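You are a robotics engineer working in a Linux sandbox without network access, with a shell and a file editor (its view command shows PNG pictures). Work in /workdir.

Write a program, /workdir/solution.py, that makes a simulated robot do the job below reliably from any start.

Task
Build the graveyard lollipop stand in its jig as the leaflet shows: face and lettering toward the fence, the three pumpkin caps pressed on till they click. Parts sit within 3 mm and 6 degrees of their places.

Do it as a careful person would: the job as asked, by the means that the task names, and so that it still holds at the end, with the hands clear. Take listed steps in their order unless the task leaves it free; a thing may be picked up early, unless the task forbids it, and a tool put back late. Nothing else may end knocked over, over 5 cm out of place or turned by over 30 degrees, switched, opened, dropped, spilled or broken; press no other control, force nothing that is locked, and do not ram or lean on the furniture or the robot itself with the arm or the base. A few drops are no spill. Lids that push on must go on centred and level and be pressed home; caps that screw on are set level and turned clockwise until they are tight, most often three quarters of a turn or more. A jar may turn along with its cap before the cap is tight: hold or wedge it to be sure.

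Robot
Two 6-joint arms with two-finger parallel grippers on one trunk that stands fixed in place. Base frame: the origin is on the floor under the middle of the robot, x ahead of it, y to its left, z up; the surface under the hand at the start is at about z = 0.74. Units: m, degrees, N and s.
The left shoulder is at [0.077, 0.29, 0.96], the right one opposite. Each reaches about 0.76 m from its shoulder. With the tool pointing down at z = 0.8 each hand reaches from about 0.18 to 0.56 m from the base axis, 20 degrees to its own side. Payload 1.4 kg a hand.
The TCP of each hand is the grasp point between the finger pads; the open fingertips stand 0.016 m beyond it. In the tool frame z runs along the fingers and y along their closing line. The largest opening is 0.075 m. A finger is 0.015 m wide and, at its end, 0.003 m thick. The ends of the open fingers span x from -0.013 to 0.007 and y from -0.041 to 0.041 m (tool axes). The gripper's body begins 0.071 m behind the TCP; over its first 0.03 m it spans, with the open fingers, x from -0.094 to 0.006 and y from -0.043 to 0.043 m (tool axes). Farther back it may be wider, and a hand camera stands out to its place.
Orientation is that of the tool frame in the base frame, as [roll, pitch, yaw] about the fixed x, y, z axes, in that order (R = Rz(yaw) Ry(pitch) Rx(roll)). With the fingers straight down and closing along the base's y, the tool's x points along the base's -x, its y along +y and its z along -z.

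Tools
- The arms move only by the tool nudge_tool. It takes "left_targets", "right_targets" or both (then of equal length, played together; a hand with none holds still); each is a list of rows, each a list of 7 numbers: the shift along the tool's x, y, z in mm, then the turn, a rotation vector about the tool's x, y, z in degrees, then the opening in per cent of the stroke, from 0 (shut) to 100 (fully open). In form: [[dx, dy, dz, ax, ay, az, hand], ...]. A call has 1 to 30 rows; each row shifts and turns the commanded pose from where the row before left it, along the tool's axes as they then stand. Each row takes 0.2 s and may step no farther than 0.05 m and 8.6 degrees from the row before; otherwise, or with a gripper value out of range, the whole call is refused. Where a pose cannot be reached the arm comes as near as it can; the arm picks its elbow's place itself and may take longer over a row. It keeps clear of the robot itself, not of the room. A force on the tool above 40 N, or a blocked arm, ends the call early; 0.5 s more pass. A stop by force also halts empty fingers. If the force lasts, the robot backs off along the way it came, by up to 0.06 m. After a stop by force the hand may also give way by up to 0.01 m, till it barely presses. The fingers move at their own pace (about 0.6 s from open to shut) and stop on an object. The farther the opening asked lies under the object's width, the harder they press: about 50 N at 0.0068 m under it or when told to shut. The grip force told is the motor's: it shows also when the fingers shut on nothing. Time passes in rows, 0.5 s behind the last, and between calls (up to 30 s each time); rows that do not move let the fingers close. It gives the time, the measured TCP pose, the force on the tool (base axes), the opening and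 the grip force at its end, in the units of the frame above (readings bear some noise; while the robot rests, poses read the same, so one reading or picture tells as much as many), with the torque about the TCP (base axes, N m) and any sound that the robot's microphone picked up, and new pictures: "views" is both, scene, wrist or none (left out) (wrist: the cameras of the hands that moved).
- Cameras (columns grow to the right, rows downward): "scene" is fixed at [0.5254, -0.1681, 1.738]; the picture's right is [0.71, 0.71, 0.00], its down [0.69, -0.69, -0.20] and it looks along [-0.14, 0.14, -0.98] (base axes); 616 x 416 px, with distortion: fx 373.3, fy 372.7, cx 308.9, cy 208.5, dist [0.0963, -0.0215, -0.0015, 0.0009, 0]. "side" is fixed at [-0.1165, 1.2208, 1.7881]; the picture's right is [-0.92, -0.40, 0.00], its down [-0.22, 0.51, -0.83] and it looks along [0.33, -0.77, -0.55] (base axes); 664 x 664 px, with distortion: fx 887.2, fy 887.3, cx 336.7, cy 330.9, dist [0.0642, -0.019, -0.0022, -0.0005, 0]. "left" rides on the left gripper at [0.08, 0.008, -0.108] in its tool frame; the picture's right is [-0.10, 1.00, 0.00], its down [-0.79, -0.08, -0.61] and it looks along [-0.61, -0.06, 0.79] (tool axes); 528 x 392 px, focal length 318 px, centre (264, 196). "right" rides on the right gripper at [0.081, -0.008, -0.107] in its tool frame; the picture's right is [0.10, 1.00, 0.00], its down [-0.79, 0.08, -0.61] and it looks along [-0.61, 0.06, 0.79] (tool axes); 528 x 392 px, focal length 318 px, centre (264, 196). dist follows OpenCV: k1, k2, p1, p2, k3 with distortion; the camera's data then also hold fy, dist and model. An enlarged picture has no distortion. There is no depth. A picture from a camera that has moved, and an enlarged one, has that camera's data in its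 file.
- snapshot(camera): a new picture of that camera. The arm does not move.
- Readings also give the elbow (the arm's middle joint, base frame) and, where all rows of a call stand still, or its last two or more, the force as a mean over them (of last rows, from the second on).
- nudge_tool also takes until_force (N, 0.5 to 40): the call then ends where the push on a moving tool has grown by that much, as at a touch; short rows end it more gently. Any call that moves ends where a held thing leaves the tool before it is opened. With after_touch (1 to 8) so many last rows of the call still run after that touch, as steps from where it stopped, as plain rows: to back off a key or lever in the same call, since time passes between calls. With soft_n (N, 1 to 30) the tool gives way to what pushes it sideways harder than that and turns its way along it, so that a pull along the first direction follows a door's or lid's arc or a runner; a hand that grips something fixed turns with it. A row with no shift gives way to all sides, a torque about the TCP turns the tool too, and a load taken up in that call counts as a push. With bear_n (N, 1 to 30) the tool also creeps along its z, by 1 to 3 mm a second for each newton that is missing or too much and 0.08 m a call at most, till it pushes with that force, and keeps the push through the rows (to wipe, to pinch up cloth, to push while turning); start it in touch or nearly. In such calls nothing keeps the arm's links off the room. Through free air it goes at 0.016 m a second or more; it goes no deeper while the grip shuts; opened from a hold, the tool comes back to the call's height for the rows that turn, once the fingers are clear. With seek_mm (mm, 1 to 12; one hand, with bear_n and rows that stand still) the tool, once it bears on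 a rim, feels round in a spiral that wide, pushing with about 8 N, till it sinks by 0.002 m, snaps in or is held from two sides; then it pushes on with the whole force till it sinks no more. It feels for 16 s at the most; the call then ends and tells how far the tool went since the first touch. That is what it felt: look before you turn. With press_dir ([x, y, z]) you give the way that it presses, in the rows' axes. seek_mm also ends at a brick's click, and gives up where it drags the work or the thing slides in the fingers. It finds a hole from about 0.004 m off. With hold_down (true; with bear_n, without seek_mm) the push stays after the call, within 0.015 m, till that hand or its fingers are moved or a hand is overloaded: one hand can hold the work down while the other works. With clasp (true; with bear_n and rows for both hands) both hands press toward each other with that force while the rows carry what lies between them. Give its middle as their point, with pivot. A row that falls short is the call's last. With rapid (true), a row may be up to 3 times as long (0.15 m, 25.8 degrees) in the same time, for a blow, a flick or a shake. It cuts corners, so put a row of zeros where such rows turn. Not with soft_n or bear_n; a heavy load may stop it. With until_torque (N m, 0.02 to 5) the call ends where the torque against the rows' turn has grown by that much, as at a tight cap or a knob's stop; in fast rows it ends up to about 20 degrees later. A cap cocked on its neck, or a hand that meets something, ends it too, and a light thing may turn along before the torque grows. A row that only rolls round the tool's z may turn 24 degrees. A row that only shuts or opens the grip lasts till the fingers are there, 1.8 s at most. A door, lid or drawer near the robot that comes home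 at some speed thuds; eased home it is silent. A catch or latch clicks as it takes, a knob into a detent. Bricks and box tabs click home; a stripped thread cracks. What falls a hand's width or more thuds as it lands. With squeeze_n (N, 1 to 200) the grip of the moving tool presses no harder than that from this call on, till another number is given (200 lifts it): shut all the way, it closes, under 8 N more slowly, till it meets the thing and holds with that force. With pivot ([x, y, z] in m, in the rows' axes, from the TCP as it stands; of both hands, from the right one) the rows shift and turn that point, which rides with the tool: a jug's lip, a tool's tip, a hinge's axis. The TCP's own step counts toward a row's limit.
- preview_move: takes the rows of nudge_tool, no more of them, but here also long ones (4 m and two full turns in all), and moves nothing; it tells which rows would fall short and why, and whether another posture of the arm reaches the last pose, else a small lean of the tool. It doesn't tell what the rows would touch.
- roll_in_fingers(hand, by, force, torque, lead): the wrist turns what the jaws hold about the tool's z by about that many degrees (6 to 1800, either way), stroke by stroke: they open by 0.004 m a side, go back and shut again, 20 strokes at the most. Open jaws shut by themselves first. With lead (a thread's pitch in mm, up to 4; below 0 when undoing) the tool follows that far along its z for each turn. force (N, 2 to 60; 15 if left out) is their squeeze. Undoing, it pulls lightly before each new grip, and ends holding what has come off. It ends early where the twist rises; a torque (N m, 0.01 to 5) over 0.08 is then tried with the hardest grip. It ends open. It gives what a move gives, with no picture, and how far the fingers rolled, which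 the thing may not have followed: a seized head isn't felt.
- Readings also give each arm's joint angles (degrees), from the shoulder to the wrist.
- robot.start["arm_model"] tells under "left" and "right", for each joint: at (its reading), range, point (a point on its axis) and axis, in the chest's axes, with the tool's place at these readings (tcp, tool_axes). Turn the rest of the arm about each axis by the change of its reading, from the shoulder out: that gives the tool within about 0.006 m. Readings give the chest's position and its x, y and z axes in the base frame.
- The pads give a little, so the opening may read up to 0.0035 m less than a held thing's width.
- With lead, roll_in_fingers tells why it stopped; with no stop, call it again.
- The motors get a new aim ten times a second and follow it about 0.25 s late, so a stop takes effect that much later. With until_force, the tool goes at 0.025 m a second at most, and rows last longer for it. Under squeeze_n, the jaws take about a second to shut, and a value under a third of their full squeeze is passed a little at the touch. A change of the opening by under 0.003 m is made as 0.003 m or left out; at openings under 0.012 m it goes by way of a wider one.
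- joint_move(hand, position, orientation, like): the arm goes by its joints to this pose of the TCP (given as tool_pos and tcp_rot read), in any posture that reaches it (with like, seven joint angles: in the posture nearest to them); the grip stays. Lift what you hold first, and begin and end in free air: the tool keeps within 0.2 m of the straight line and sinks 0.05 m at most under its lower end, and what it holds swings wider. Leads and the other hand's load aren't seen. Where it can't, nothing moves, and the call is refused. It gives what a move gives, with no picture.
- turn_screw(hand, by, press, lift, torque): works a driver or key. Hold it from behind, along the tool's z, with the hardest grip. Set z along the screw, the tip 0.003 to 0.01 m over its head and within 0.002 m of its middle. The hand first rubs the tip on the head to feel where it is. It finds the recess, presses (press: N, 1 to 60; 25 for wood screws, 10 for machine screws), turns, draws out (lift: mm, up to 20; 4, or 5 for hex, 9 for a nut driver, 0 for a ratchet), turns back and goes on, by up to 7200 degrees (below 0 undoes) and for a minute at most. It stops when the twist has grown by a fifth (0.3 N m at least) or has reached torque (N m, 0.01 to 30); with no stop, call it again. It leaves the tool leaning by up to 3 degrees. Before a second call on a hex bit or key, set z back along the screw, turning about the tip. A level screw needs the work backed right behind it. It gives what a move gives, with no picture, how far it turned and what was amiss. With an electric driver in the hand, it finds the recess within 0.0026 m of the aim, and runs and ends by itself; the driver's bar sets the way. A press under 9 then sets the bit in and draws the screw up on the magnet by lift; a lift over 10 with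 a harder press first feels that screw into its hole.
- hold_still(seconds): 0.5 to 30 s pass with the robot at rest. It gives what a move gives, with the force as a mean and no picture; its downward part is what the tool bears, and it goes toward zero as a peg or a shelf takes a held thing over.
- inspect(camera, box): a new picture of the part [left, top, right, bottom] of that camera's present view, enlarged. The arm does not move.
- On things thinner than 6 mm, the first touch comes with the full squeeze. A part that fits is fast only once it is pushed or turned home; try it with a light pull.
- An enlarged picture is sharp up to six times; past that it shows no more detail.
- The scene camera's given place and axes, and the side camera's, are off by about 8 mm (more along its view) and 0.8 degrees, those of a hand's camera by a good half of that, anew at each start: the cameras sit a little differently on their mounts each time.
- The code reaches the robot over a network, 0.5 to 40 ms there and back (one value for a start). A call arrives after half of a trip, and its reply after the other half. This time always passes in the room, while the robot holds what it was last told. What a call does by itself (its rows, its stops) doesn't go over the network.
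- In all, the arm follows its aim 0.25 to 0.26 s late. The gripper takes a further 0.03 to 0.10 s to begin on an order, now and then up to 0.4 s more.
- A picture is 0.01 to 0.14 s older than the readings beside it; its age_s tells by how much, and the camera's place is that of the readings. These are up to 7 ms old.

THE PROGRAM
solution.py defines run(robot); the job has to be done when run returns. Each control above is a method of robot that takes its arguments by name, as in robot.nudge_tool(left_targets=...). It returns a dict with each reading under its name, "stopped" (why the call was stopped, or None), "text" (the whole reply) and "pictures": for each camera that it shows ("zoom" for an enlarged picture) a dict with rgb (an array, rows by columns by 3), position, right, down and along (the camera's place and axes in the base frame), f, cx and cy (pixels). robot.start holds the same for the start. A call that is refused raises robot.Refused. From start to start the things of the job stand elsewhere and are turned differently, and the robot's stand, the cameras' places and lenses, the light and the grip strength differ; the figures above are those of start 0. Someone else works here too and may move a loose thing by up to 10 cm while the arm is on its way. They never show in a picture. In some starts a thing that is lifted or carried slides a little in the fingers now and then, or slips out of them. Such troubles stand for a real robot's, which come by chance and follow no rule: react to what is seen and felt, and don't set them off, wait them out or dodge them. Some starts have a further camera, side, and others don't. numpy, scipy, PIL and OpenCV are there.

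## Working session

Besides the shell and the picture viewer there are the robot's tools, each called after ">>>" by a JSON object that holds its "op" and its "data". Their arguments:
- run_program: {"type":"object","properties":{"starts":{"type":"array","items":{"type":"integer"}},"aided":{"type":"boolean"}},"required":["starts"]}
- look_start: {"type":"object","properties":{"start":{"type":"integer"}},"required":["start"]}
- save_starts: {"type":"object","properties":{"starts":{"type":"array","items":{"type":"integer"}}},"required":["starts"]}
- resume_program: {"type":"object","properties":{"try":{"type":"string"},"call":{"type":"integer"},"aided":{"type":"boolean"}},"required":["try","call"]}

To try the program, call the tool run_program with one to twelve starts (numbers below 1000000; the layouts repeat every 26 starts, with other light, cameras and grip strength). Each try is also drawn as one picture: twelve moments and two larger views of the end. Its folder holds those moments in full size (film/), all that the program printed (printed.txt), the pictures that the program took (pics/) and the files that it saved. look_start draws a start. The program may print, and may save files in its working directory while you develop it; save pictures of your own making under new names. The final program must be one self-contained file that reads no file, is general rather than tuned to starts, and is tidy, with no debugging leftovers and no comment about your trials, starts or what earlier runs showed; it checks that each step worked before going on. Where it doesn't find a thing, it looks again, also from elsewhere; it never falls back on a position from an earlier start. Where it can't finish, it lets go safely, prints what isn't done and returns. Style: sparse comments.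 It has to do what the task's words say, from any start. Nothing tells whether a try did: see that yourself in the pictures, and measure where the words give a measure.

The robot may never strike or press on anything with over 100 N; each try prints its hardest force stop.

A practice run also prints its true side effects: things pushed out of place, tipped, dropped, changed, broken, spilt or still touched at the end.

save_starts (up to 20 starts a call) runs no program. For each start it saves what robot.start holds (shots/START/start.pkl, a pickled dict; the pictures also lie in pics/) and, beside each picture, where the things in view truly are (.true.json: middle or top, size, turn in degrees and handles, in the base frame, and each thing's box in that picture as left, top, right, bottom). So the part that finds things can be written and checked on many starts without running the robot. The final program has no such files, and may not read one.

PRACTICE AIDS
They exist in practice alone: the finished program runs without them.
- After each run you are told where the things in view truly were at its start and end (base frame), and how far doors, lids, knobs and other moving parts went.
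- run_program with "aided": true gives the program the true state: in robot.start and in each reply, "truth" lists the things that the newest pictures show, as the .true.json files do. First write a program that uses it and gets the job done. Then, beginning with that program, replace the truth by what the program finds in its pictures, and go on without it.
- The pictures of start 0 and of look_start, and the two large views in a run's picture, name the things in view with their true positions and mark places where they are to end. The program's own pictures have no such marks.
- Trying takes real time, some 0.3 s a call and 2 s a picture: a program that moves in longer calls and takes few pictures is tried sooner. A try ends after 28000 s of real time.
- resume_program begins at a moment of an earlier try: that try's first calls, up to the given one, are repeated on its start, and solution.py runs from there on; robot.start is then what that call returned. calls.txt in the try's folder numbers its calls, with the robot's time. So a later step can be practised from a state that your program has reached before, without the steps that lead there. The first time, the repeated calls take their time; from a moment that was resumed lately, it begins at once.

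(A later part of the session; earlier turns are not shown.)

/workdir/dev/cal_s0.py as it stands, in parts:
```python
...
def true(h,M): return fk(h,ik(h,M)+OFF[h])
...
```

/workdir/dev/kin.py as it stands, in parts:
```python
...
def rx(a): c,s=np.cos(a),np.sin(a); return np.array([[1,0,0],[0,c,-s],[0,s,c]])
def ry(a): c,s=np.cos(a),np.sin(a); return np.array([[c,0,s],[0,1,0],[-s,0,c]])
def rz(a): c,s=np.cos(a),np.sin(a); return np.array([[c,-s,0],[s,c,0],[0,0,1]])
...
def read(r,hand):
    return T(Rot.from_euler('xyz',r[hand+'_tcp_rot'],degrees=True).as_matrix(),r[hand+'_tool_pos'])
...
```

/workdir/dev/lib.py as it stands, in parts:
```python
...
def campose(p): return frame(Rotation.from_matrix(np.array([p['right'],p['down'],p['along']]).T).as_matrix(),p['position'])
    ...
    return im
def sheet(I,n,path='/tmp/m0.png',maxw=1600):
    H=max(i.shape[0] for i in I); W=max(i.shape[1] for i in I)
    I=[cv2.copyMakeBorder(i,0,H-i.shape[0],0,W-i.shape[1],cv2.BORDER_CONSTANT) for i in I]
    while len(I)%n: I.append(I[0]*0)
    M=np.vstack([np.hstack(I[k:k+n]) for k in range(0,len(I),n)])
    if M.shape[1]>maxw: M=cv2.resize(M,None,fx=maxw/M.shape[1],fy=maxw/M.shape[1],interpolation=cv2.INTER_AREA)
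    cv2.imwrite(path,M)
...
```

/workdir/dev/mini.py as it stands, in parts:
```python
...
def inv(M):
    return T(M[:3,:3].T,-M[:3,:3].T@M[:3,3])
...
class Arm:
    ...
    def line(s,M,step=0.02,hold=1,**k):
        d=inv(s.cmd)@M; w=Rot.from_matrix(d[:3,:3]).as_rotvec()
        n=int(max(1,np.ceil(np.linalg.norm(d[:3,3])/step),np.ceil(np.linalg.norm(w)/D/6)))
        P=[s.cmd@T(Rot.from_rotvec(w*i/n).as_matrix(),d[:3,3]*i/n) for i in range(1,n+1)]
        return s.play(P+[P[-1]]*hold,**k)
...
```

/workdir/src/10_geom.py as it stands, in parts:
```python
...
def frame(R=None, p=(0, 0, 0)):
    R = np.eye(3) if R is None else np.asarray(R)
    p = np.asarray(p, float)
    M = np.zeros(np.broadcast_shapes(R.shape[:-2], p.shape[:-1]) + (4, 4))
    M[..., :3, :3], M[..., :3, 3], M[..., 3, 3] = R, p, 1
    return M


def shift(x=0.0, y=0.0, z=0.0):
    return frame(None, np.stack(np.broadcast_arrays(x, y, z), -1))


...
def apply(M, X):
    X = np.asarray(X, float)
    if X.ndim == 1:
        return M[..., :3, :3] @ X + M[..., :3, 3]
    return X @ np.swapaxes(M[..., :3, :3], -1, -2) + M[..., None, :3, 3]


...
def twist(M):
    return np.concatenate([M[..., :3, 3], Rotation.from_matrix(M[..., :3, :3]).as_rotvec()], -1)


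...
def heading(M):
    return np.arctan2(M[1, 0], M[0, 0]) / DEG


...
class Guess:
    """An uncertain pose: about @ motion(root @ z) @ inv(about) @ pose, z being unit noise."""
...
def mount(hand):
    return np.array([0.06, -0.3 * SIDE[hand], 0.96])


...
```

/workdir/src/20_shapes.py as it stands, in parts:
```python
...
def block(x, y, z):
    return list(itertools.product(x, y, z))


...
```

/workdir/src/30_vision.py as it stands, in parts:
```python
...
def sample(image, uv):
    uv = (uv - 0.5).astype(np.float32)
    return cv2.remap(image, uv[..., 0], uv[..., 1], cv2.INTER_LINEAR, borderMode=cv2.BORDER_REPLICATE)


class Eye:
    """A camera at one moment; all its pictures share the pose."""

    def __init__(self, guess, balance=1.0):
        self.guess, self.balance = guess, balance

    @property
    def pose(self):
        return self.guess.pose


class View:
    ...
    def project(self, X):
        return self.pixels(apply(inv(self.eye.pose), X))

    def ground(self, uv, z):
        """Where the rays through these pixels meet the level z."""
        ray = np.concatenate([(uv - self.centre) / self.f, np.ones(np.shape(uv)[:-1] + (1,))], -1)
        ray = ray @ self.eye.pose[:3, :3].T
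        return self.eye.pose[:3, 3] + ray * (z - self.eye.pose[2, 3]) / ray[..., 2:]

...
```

```bash
cd /workdir/dev; python3 - <<'E'
from lib import *
S=pickle.load(open(f'../shots/1/start.pkl','rb')); print({k:v for k,v in S['pictures']['scene'].items() if k!='rgb'})
E
cat > t4.py <<'E'
from lib import *
def undist(p):
    K=np.array([[p['f'],0,p['cx']-.5],[0,p['fy'],p['cy']-.5],[0,0,1]]); K2=K.copy(); K2[1,1]=p['f']
    return dict(p,rgb=cv2.undistort(p['rgb'],K,np.array(p['dist']),None,K2)),K
I=[];out={}
for s in range(16):
    S=pickle.load(open(f'../shots/{s}/start.pkl','rb')); p=S['pictures']['scene']
    T=json.load(open(f'../shots/{s}/pics/000_scene.true.json'))['things']
    u,K=undist(p); C=campose(p)
    X=np.array([t['centre'] for t in T if 'lolli' not in t['name']]); U=np.array([[(t['box'][0]+t['box'][2])/2,(t['box'][1]+t['box'][3])/2] for t in T if 'lolli' not in t['name']])
    U=cv2.undistortPoints((U-.5)[:,None],K,np.array(p['dist']))[:,0]*p['f']
    g=Guess(C,[8,8,12],0.8)
    def res(z):
        Y=apply(inv(g.at(z)),X); return np.r_[((Y[:,:2]/Y[:,2:]*p['f']-U)/0.7).ravel(),z]
    r=least_squares(res,np.zeros(6),loss='soft_l1'); C=g.at(r.x)
    v=View(u,Eye(Guess(C)))
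    L=v.logs; m=((L[...,1]-L[...,0]>0.05)&(L[...,1]-L[...,2]>0.25)).astype(np.uint8)
    n,lab,st,cen=cv2.connectedComponentsWithStats(m)
    P=v.ground(cen,BASE_Z); k=max([k for k in range(1,n) if -0.35<P[k,1]<0.12 and 0.3<P[k,0]<0.69],key=lambda k:st[k,4])
    med=np.median(u['rgb'][lab==k],0)
    v=View(u,Eye(Guess(C),BASE_RGB/med))
    f=max((Fit(SHAPES['base'],Guess(frame(None,P[k]),[25,25,0],[0,0,6]),[v]) for _ in range(3)),key=lambda f:f.support)
    B=f.pose; out[s]=dict(base=B,cam=C,truth=T)
    print(s,B[:2,3],round(heading(B),1),round(f.support,2),med)
    a,b=np.meshgrid(np.arange(0.45,-0.55,-0.0025),np.arange(0.55,-0.55,-0.0025),indexing='ij')
    uv=v.project(apply(B,np.stack([a,b,0*a-0.026],-1).reshape(-1,3))).reshape(a.shape+(2,))
    im=np.ascontiguousarray(np.clip(sample(v.rgb,uv)*1.15,0,255).astype(np.uint8)[:,:,::-1])
    for x in np.arange(-0.5,0.5,0.1):
        i=int((0.45-x)/0.0025); j=int((0.55-x)/0.0025)
        im[max(i,0),::4]=255,255,0; im[::4,j]=255,255,0
    cv2.rectangle(im,(220-52,180-28),(220+52,180+28),(0,0,255),1); cv2.putText(im,str(s),(3,14),0,0.5,(255,255,255),2)
    I.append(im)
pickle.dump(out,open('layouts.pkl','wb'))
sheet(I[:8],4,'/tmp/m0.png',1760); sheet(I[8:],4,'/tmp/m1.png',1760)
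E
python3 t4.py
```

```text
{'position': array([ 0.658, -0.195,  1.741]), 'right': array([0.104, 0.995, 0.   ]), 'down': array([ 0.95 , -0.099, -0.295]), 'along': array([-0.293,  0.031, -0.956]), 'f': 455.4, 'cx': 308.9, 'cy': 208.5, 'fy': 454.7, 'dist': array([ 0.096, -0.021, -0.002,  0.001,  0.   ]), 'model': 'radial', 'age_s': 0.083}
0 [ 0.501 -0.034] 0.1 0.98 [ 83. 109.  61.]
1 [ 0.501 -0.134] 0.2 0.98 [ 78. 103.  59.]Traceback (most recent call last):
  File "/workdir/dev/t4.py", line 10, in <module>
    X=np.array([t['centre'] for t in T if 'lolli' not in t['name']]); U=np.array([[(t['box'][0]+t['box'][2])/2,(t['box'][1]+t['box'][3])/2] for t in T if 'lolli' not in t['name']])
                                                                                    ~^^^^^^^
KeyError: 'box'
```

View /tmp/m0.png

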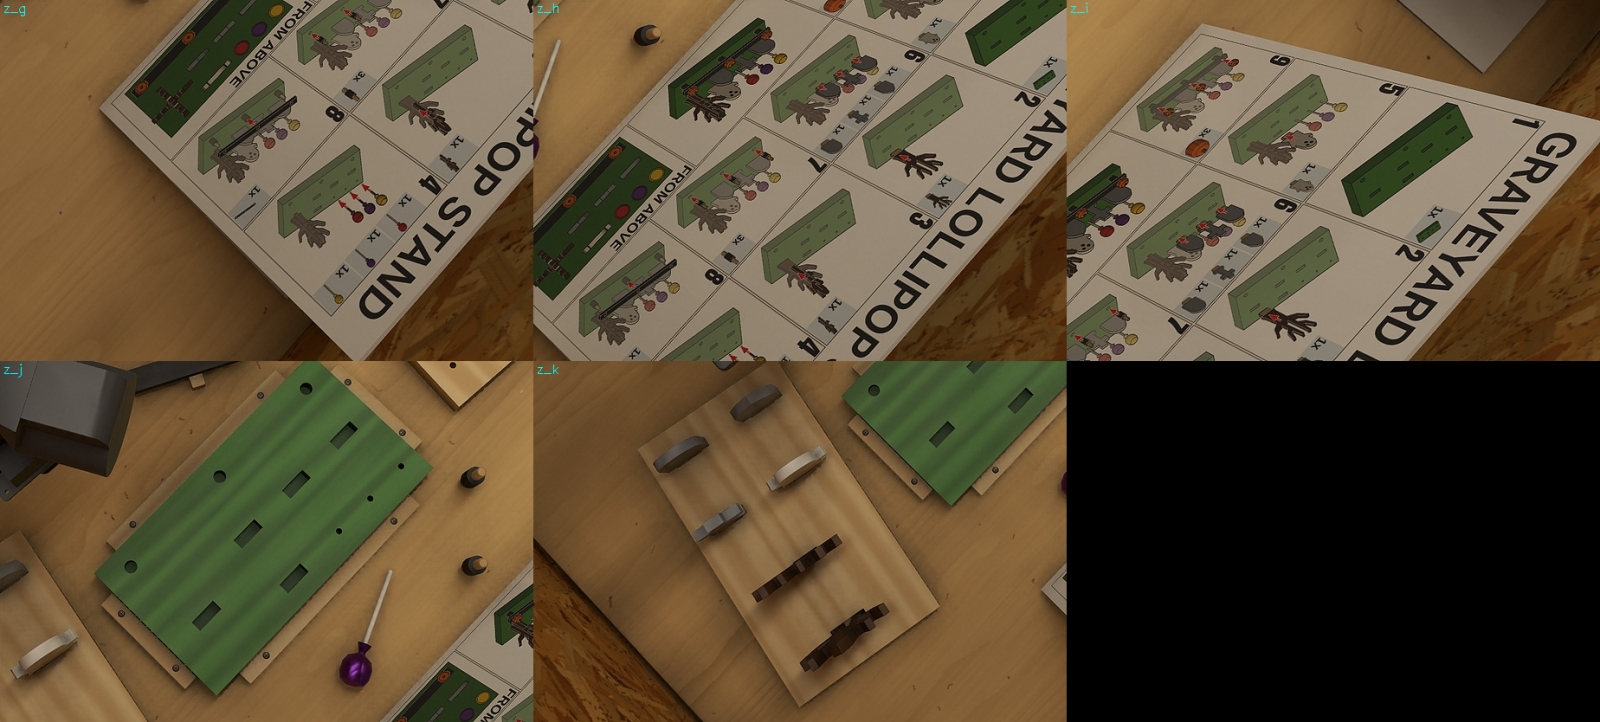

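View /tmp/m1.png

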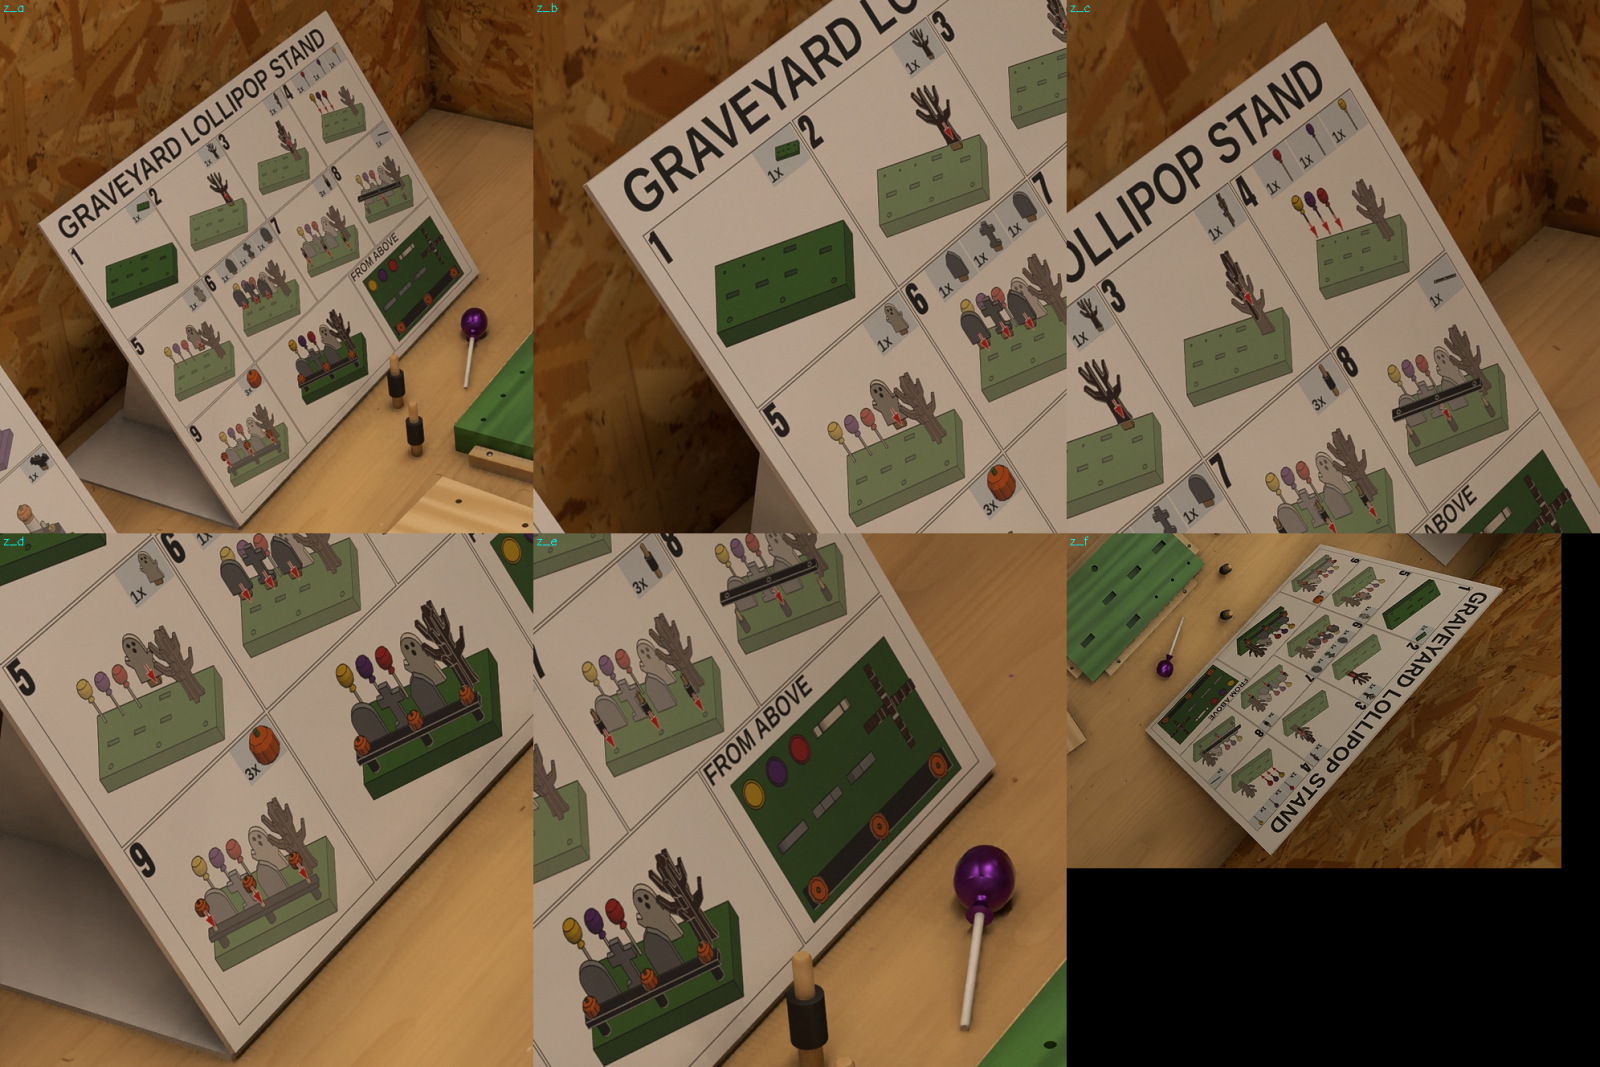

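```bash
cd /workdir/dev; sed -i "s/if 'lolli' not in t\['name'\]/if 'lolli' not in t['name'] and 'box' in t/g" t4.py; python3 t4.py
```

```text
0 [ 0.501 -0.034] 0.1 0.98 [ 83. 109.  61.]
1 [ 0.501 -0.134] 0.2 0.98 [ 78. 103.  59.]
2 [ 0.551 -0.086] -0.2 0.99 [ 79. 109.  59.]
3 [ 0.551 -0.085] -0.3 0.95 [ 92. 118.  63.]
4 [ 0.602 -0.084] -0.2 0.99 [64. 90. 50.]
5 [ 0.55  -0.035] -0.4 0.94 [ 81. 104.  56.]
6 [ 0.552 -0.034] 0.0 0.98 [ 74. 100.  58.]
7 [ 0.552 -0.084] 0.2 1.0 [ 82. 107.  59.]
8 [ 0.601 -0.034] -0.2 1.0 [68. 91. 47.]
9 [ 0.502 -0.085] -0.2 0.97 [ 79. 105.  54.]
10 [ 0.551 -0.135] -0.7 0.88 [ 93. 138.  79.]
11 [ 0.501 -0.083] -0.1 0.6 [65. 97. 57.]
12 [ 0.551 -0.034] 0.1 1.0 [ 76. 103.  53.]
13 [ 0.601 -0.086] -0.2 0.99 [ 78. 109.  57.]
14 [ 0.601 -0.085] -0.2 0.86 [ 95. 128.  68.]
15 [ 0.551 -0.085] -0.3 0.9 [ 93. 121.  68.]
```

View /tmp/m0.png

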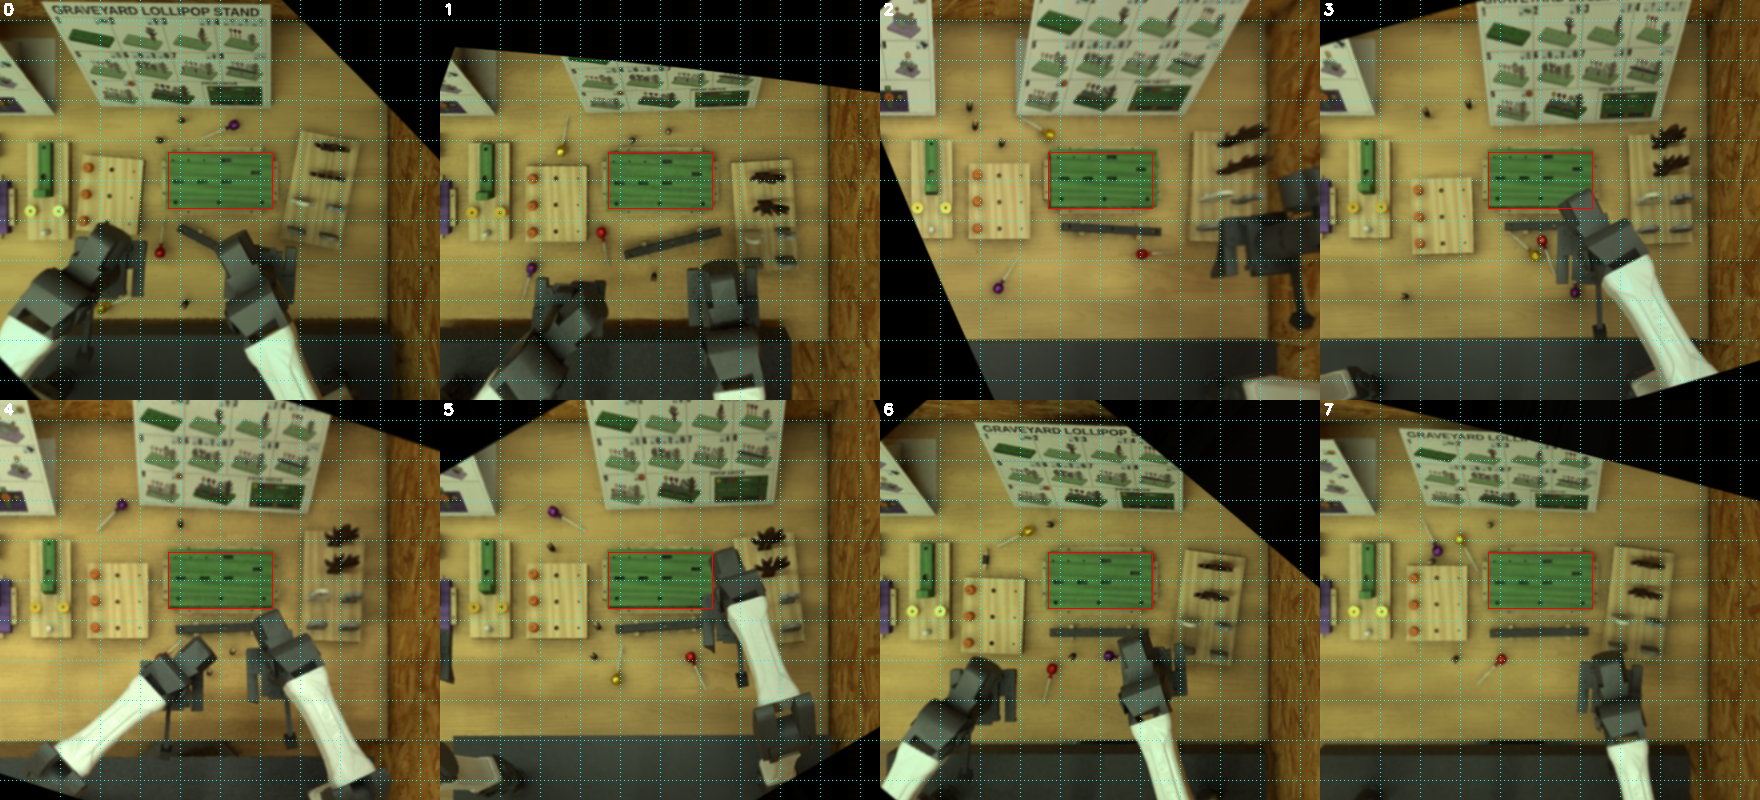

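View /tmp/m1.png

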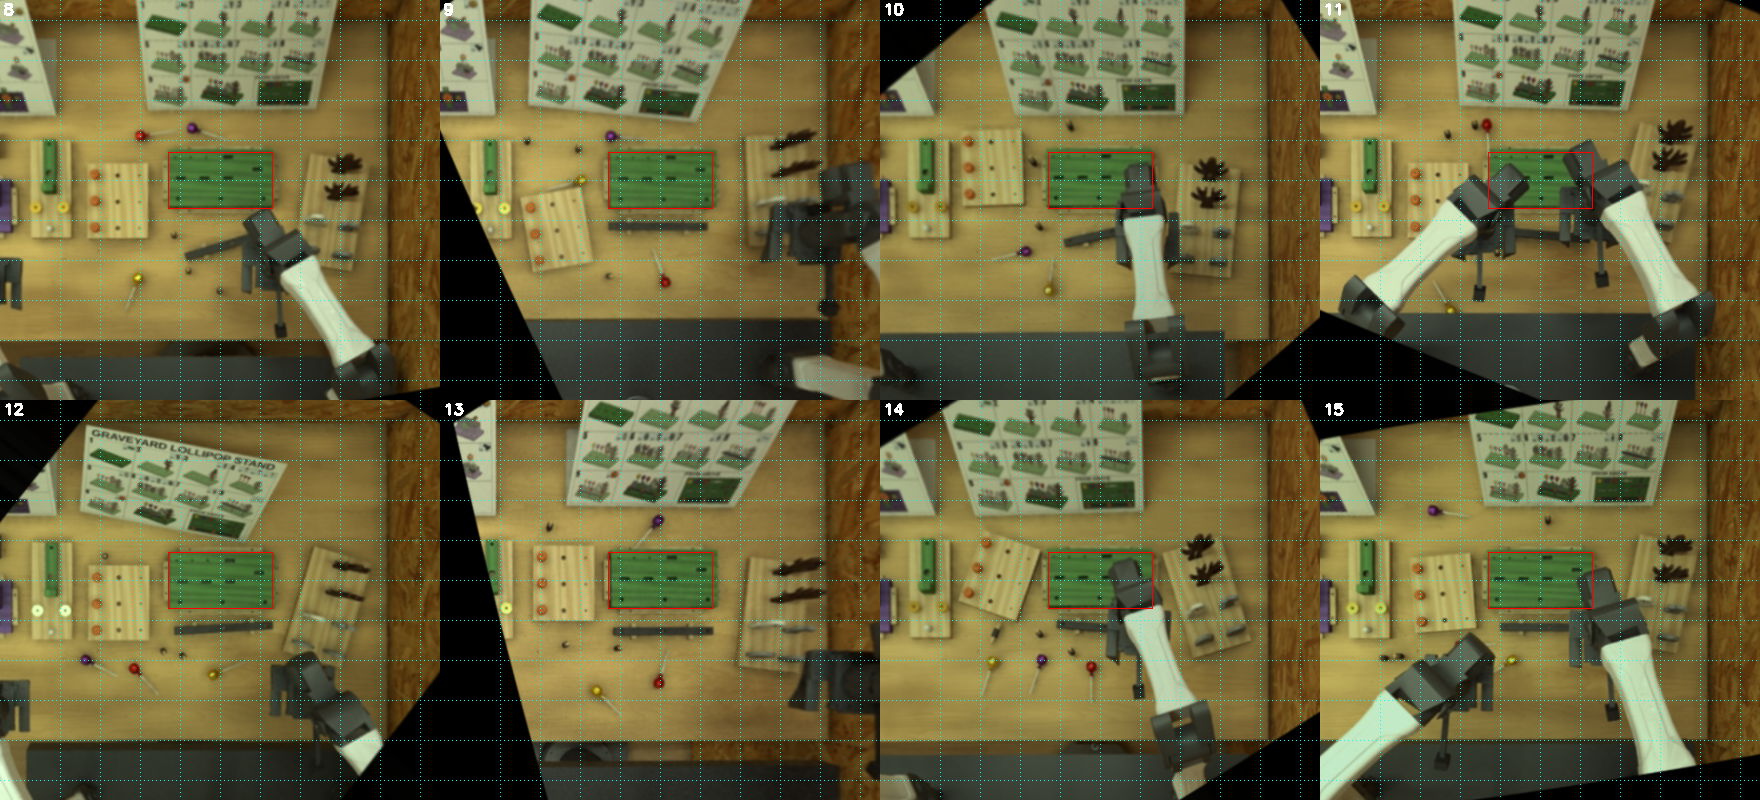

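```bash
cd /workdir/dev
python3 - <<'E'
from lib import *
Y=pickle.load(open('layouts.pkl','rb'))
def rr(p): return min(norm(p[:2]-mount(h)[:2]) for h in SIDE)
for s,y in Y.items():
    o=[]
    for t in y['truth']:
        c=np.array(t['centre'])
        if 'lolli' in t['name']:
            d=np.array([np.sin(t['yaw']*DEG),-np.cos(t['yaw']*DEG),0]); b,e=c+0.0385*d,c-0.045*d
            if rr(b)>0.6 or t['tilt']!=83: o.append(f"{t['name'][:3]} ball {rr(b):.3f} tip {rr(e):.3f} t{t['tilt']} z{c[2]}")
        elif 'post' in t['name'] or 'cap' in t['name']:
            if rr(c)>0.6 or t['tilt'] or ('post' in t['name'] and abs(c[2]-0.768)>0.001): o.append(f"{t['name'][-4:]} {rr(c):.3f} t{t['tilt']} z{c[2]}")
    print(s,len(y['truth']),'; '.join(o))
E
```

```text
0 16 post 0.638 t0 z0.768; pur ball 0.621 tip 0.623 t83 z0.748
1 16 
2 16 post 0.670 t0 z0.768; post 0.625 t0 z0.768; yel ball 0.654 tip 0.677 t83 z0.748
3 16 post 0.705 t0 z0.768; post 0.661 t0 z0.768
4 16 post 0.734 t0 z0.768; pur ball 0.740 tip 0.677 t83 z0.748
5 16 pur ball 0.665 tip 0.633 t83 z0.748
6 16 post 0.548 t90 z0.747; post 0.666 t0 z0.768; yel ball 0.634 tip 0.587 t83 z0.748
7 16 post 0.681 t0 z0.768; yel ball 0.624 tip 0.567 t83 z0.748
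8 16 pur ball 0.720 tip 0.692 t83 z0.748; red ball 0.665 tip 0.697 t83 z0.748
9 16 pur ball 0.609 tip 0.601 t83 z0.748
10 16 post 0.661 t0 z0.768
11 16 post 0.612 t0 z0.768; red ball 0.633 tip 0.552 t104 z0.763
12 16 
13 16 post 0.676 t0 z0.768; pur ball 0.723 tip 0.682 t89 z0.752;  cap 0.600 t0 z0.771
14 16 post 0.425 t90 z0.748;  cap 0.634 t0 z0.771
15 16 post 0.664 t0 z0.768; pur ball 0.674 tip 0.683 t83 z0.748
```

```bash
cd /workdir/dev; ls ../shots/*/pics/000_side.png | tr '\n' ' '; cat > t5.py <<'E'
from lib import *
exec(open('t4.py').read().split('I=[]')[0])
Y=pickle.load(open('layouts.pkl','rb')); I=[]
def wire(im,v,M,x,y,z,col):
    P=np.array(block(x,y,z),float)
    for i,j in itertools.combinations(range(8),2):
        if (P[i]!=P[j]).sum()==1:
            L=P[i]+(P[j]-P[i])*np.linspace(0,1,40)[:,None]
            for u in v.project(apply(M,L)): 
                if abs(u).max()<3000: cv2.circle(im,(int(u[0]),int(u[1])),0,col,-1)
box=eval(sys.argv[1])
for s,cam in ((0,'side'),(4,'scene'),(8,'scene'),(13,'scene'),(2,'scene'),(14,'scene')):
    S=pickle.load(open(f'../shots/{s}/start.pkl','rb')); p=S['pictures'][cam]
    u,K=undist(p); C=Y[s]['cam'] if cam=='scene' else campose(p)
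    v=View(u,Eye(Guess(C))); im=np.ascontiguousarray((255*(u['rgb'][:,:,::-1]/255)**0.6).astype(np.uint8)); wire(im,v,np.eye(4),*box,(255,255,0)); I.append(im[-416:]); print(C[:3,3])
sheet(I,3,maxw=2000)
E
python3 t5.py "((-0.1,0.12),(-0.5,0.5),(0.76,0.81))"
```

```text
../shots/0/pics/000_side.png ../shots/1/pics/000_side.png ../shots/10/pics/000_side.png ../shots/11/pics/000_side.png ../shots/12/pics/000_side.png ../shots/13/pics/000_side.png ../shots/14/pics/000_side.png ../shots/15/pics/000_side.png ../shots/2/pics/000_side.png ../shots/3/pics/000_side.png ../shots/4/pics/000_side.png ../shots/5/pics/000_side.png ../shots/6/pics/000_side.png ../shots/7/pics/000_side.png ../shots/8/pics/000_side.png ../shots/9/pics/000_side.png [-0.117  1.221  1.788]
[ 0.206 -0.028  2.143]
[0.207 0.008 2.162]
[0.369 0.32  1.771]
[0.287 0.286 1.767]
[ 0.126 -0.197  2.123]
```

View /tmp/m0.png

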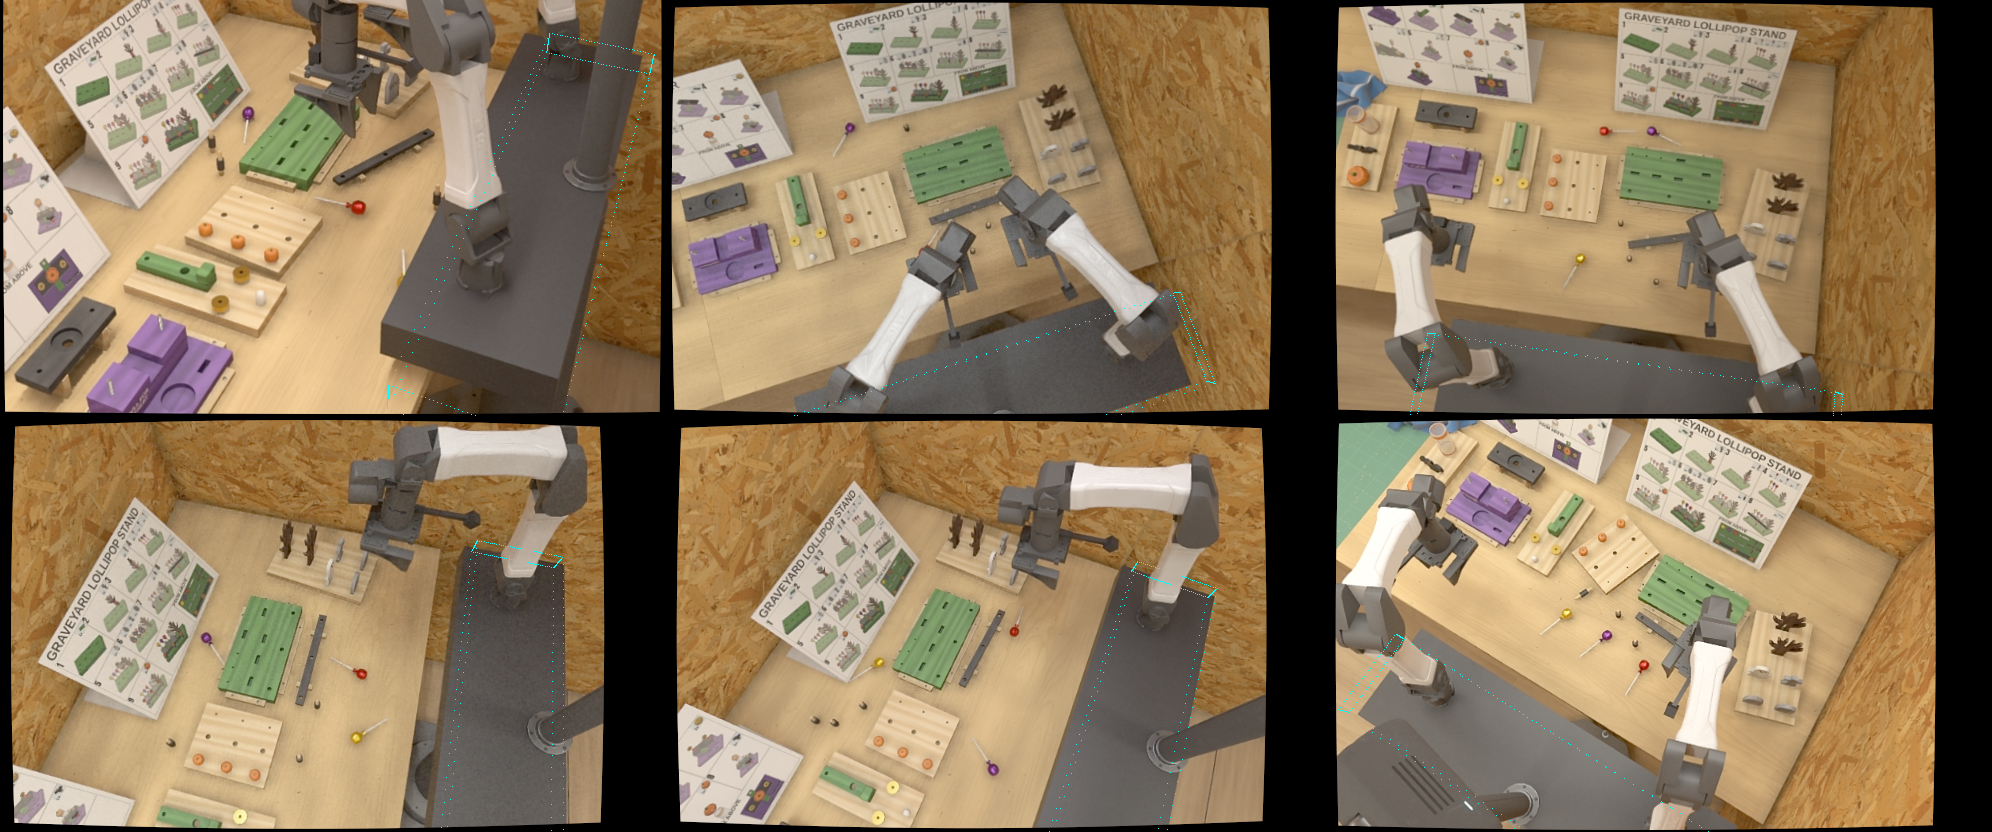

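```bash
cd /workdir/dev; cat > t6.py <<'E'
from lib import *
exec(open('t4.py').read().split('I=[]')[0])
Y=pickle.load(open('layouts.pkl','rb'))
def V(s,cam):
    S=pickle.load(open(f'../shots/{s}/start.pkl','rb')); p=S['pictures'][cam]; u,K=undist(p)
    return View(u,Eye(Guess(Y[s]['cam'] if cam=='scene' else campose(p))))
def tri(obs):
    r=least_squares(lambda X:np.concatenate([V(s,c).project(X)-uv for s,c,uv in obs]),[0.3,0,0.8]); return r.x,r.fun.round(1)
print(tri([(0,'side',(382,568)),(14,'scene',(94,215))]))
print(tri([(0,'side',(525,283)),(13,'scene',(468,133)),(2,'scene',(464,149))]))
v=V(0,'side'); print([v.ground(np.array([381,600.]),z) for z in (0.8,0.82,0.84)])
# leaflet start 13 scene / 2 scene
for s,pts in ((13,[(135,83),(39,246),(157,304),(219,177)]),(2,[(190,66),(88,204),(182,266),(255,155)]),(8,[(292,8),(469,30),(437,129),(287,110)])):
    v=V(s,'scene'); pts=np.array(pts,float)
    if s==8: pts=pts[[1,0,3,2]]
    def corners(x): return apply(shift(x[0],x[1],0.742)@rz(x[2])@ry(x[3]),[[0,-x[4]/2,x[5]],[0,x[4]/2,x[5]],[0,x[4]/2,0],[0,-x[4]/2,0]])
    r=least_squares(lambda x:(v.project(corners(x))-pts).ravel(),[0.75,0,0,30,0.42,0.3]); print(s,r.x,r.fun.round(1))
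E
python3 t6.py
```

```text
(array([0.157, 0.431, 0.847]), array([-0.4, -0.1, -0.2,  0.6]))
(array([ 0.154, -0.448,  0.831]), array([ 5.1, -2.3, -2.6, -0.3, -4. ,  2.4]))
[array([0.151, 0.446, 0.8  ]), array([0.146, 0.461, 0.82 ]), array([0.141, 0.477, 0.84 ])]
13 [ 0.776 -0.031 -2.097 21.016  0.376  0.336] [ 0.7  1.5 -0.1 -2.6  0.8  3.6 -1.7 -2. ]
2 [ 0.71  -0.067 -0.772 24.168  0.396  0.317] [ 0.8  1.6 -0.1 -2.5  0.7  3.3 -1.7 -2. ]
8 [ 0.78  -0.064  0.372 28.741  0.416  0.304] [-0.  -0.1 -0.1  0.1  0.1 -0.1  0.   0.1]
```

```bash
cd /workdir/dev
cat >> lib.py <<'E'
def rect(view,F,ax,rng,sc=5,lev=0,step=10,gamma=0.55):
    (a0,a1),(b0,b1)=rng; sa,sb=np.sign(a1-a0),np.sign(b1-b0)
    a,b=np.meshgrid(np.arange(a0,a1,sa/sc),np.arange(b0,b1,sb/sc))
    X=np.full(a.shape+(3,),lev,float); X[...,ax[0]]=a; X[...,ax[1]]=b
    U=(view.project(apply(F,X.reshape(-1,3)*MM)).reshape(a.shape+(2,))-0.5).astype(np.float32)
    im=cv2.remap(view.raw[:,:,::-1].copy(),U[...,0],U[...,1],cv2.INTER_CUBIC)
    im=(255*(im/255)**gamma).astype(np.uint8); o=im.copy()
    for x in range(-400,400,step):
        if min(a0,a1)<=x<=max(a0,a1):
            u=int(round(abs(x-a0)*sc)); cv2.line(o,(u,0),(u,2000),(255,255,0),1); cv2.putText(im,str(x),(u+1,10),0,0.35,(255,255,255),1)
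        if min(b0,b1)<=x<=max(b0,b1):
            v=int(round(abs(x-b0)*sc)); cv2.line(o,(0,v),(2000,v),(255,255,0),1); cv2.putText(im,str(x),(0,v-1),0,0.35,(255,255,255),1)
    return cv2.addWeighted(im,0.78,o,0.22,0)
KIND={'pegged tree half':'pegged','forked tree half':'forked','round gravestone':'round','cross gravestone':'cross','pointed gravestone':'pointed','plywood ghost':'ghost','fence post':'post','fence rail':'rail','pumpkin cap':'cap','yellow ball lollipop':'yellow','purple ball lollipop':'purple','red ball lollipop':'red'}
def truepose(t):
    k=KIND[t['name']]; R=rz(t['yaw']+90) if t['tilt']==0 else rz(t['yaw'])@rx(t['tilt'])
    return k,frame(None,t['centre'])@R@frame(None,-SHAPES[k].middle)
E
cat > t7.py <<'E'
from lib import *
L=pickle.load(open('../runs/009_start0/log.pkl','rb')); I=[]
for t,p,C in L:
    k,M=truepose(t); v=View(p,Eye(Guess(C),BASE_RGB/np.array([62,97,46])))
    f=Fit(SHAPES[k],Guess(M,[4,4,1.5],[0.5,0.5,1]),[v]); print(k,round(f.support,2),twist(inv(M)@f.pose)*([1000]*3+[57.3]*3))
    im=rect(v,f.pose,(1,2),((45,-45),(150,-5) if k in('pegged','forked') else (95,-5)),6 if k in('pegged','forked') else 6,-4.5)
    top=150 if k in('pegged','forked') else 95
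    for c in SHAPES[k].corners:
        for P in c: cv2.circle(im,(int((45-P[1]*1000)*6),int((top-P[2]*1000)*6)),2,(0,0,255),-1)
    I.append(im)
sheet([I[i] for i in (0,1,7)],3,'/tmp/m0.png',1700); sheet([I[i][:,60:-60] for i in (2,3,4,5)],4,'/tmp/m1.png',1700)
E
python3 t7.py
```

```text
pegged 0.54 [-0.438  7.568  0.212 -0.076  0.065 -0.159]
forked 0.39 [-0.825  8.586  0.086 -0.25   0.105 -0.295]
round 0.75 [ 1.344  4.535 -2.055 -0.483 -0.04   0.859]
cross 0.54 [ 0.029  6.653 -0.321 -0.597  0.161  0.472]
pointed 0.63 [ 0.135  5.336 -2.037 -0.16  -0.328 -0.4  ]
ghost 0.5 [ 0.889  6.533 -3.233 -0.175 -0.279 -0.251]
pegged 0.55 [ 1.688  7.239 -1.588 -0.3   -0.039  0.724]
forked 0.51 [ 2.06   8.817 -2.123 -0.467  0.075  0.132]
```

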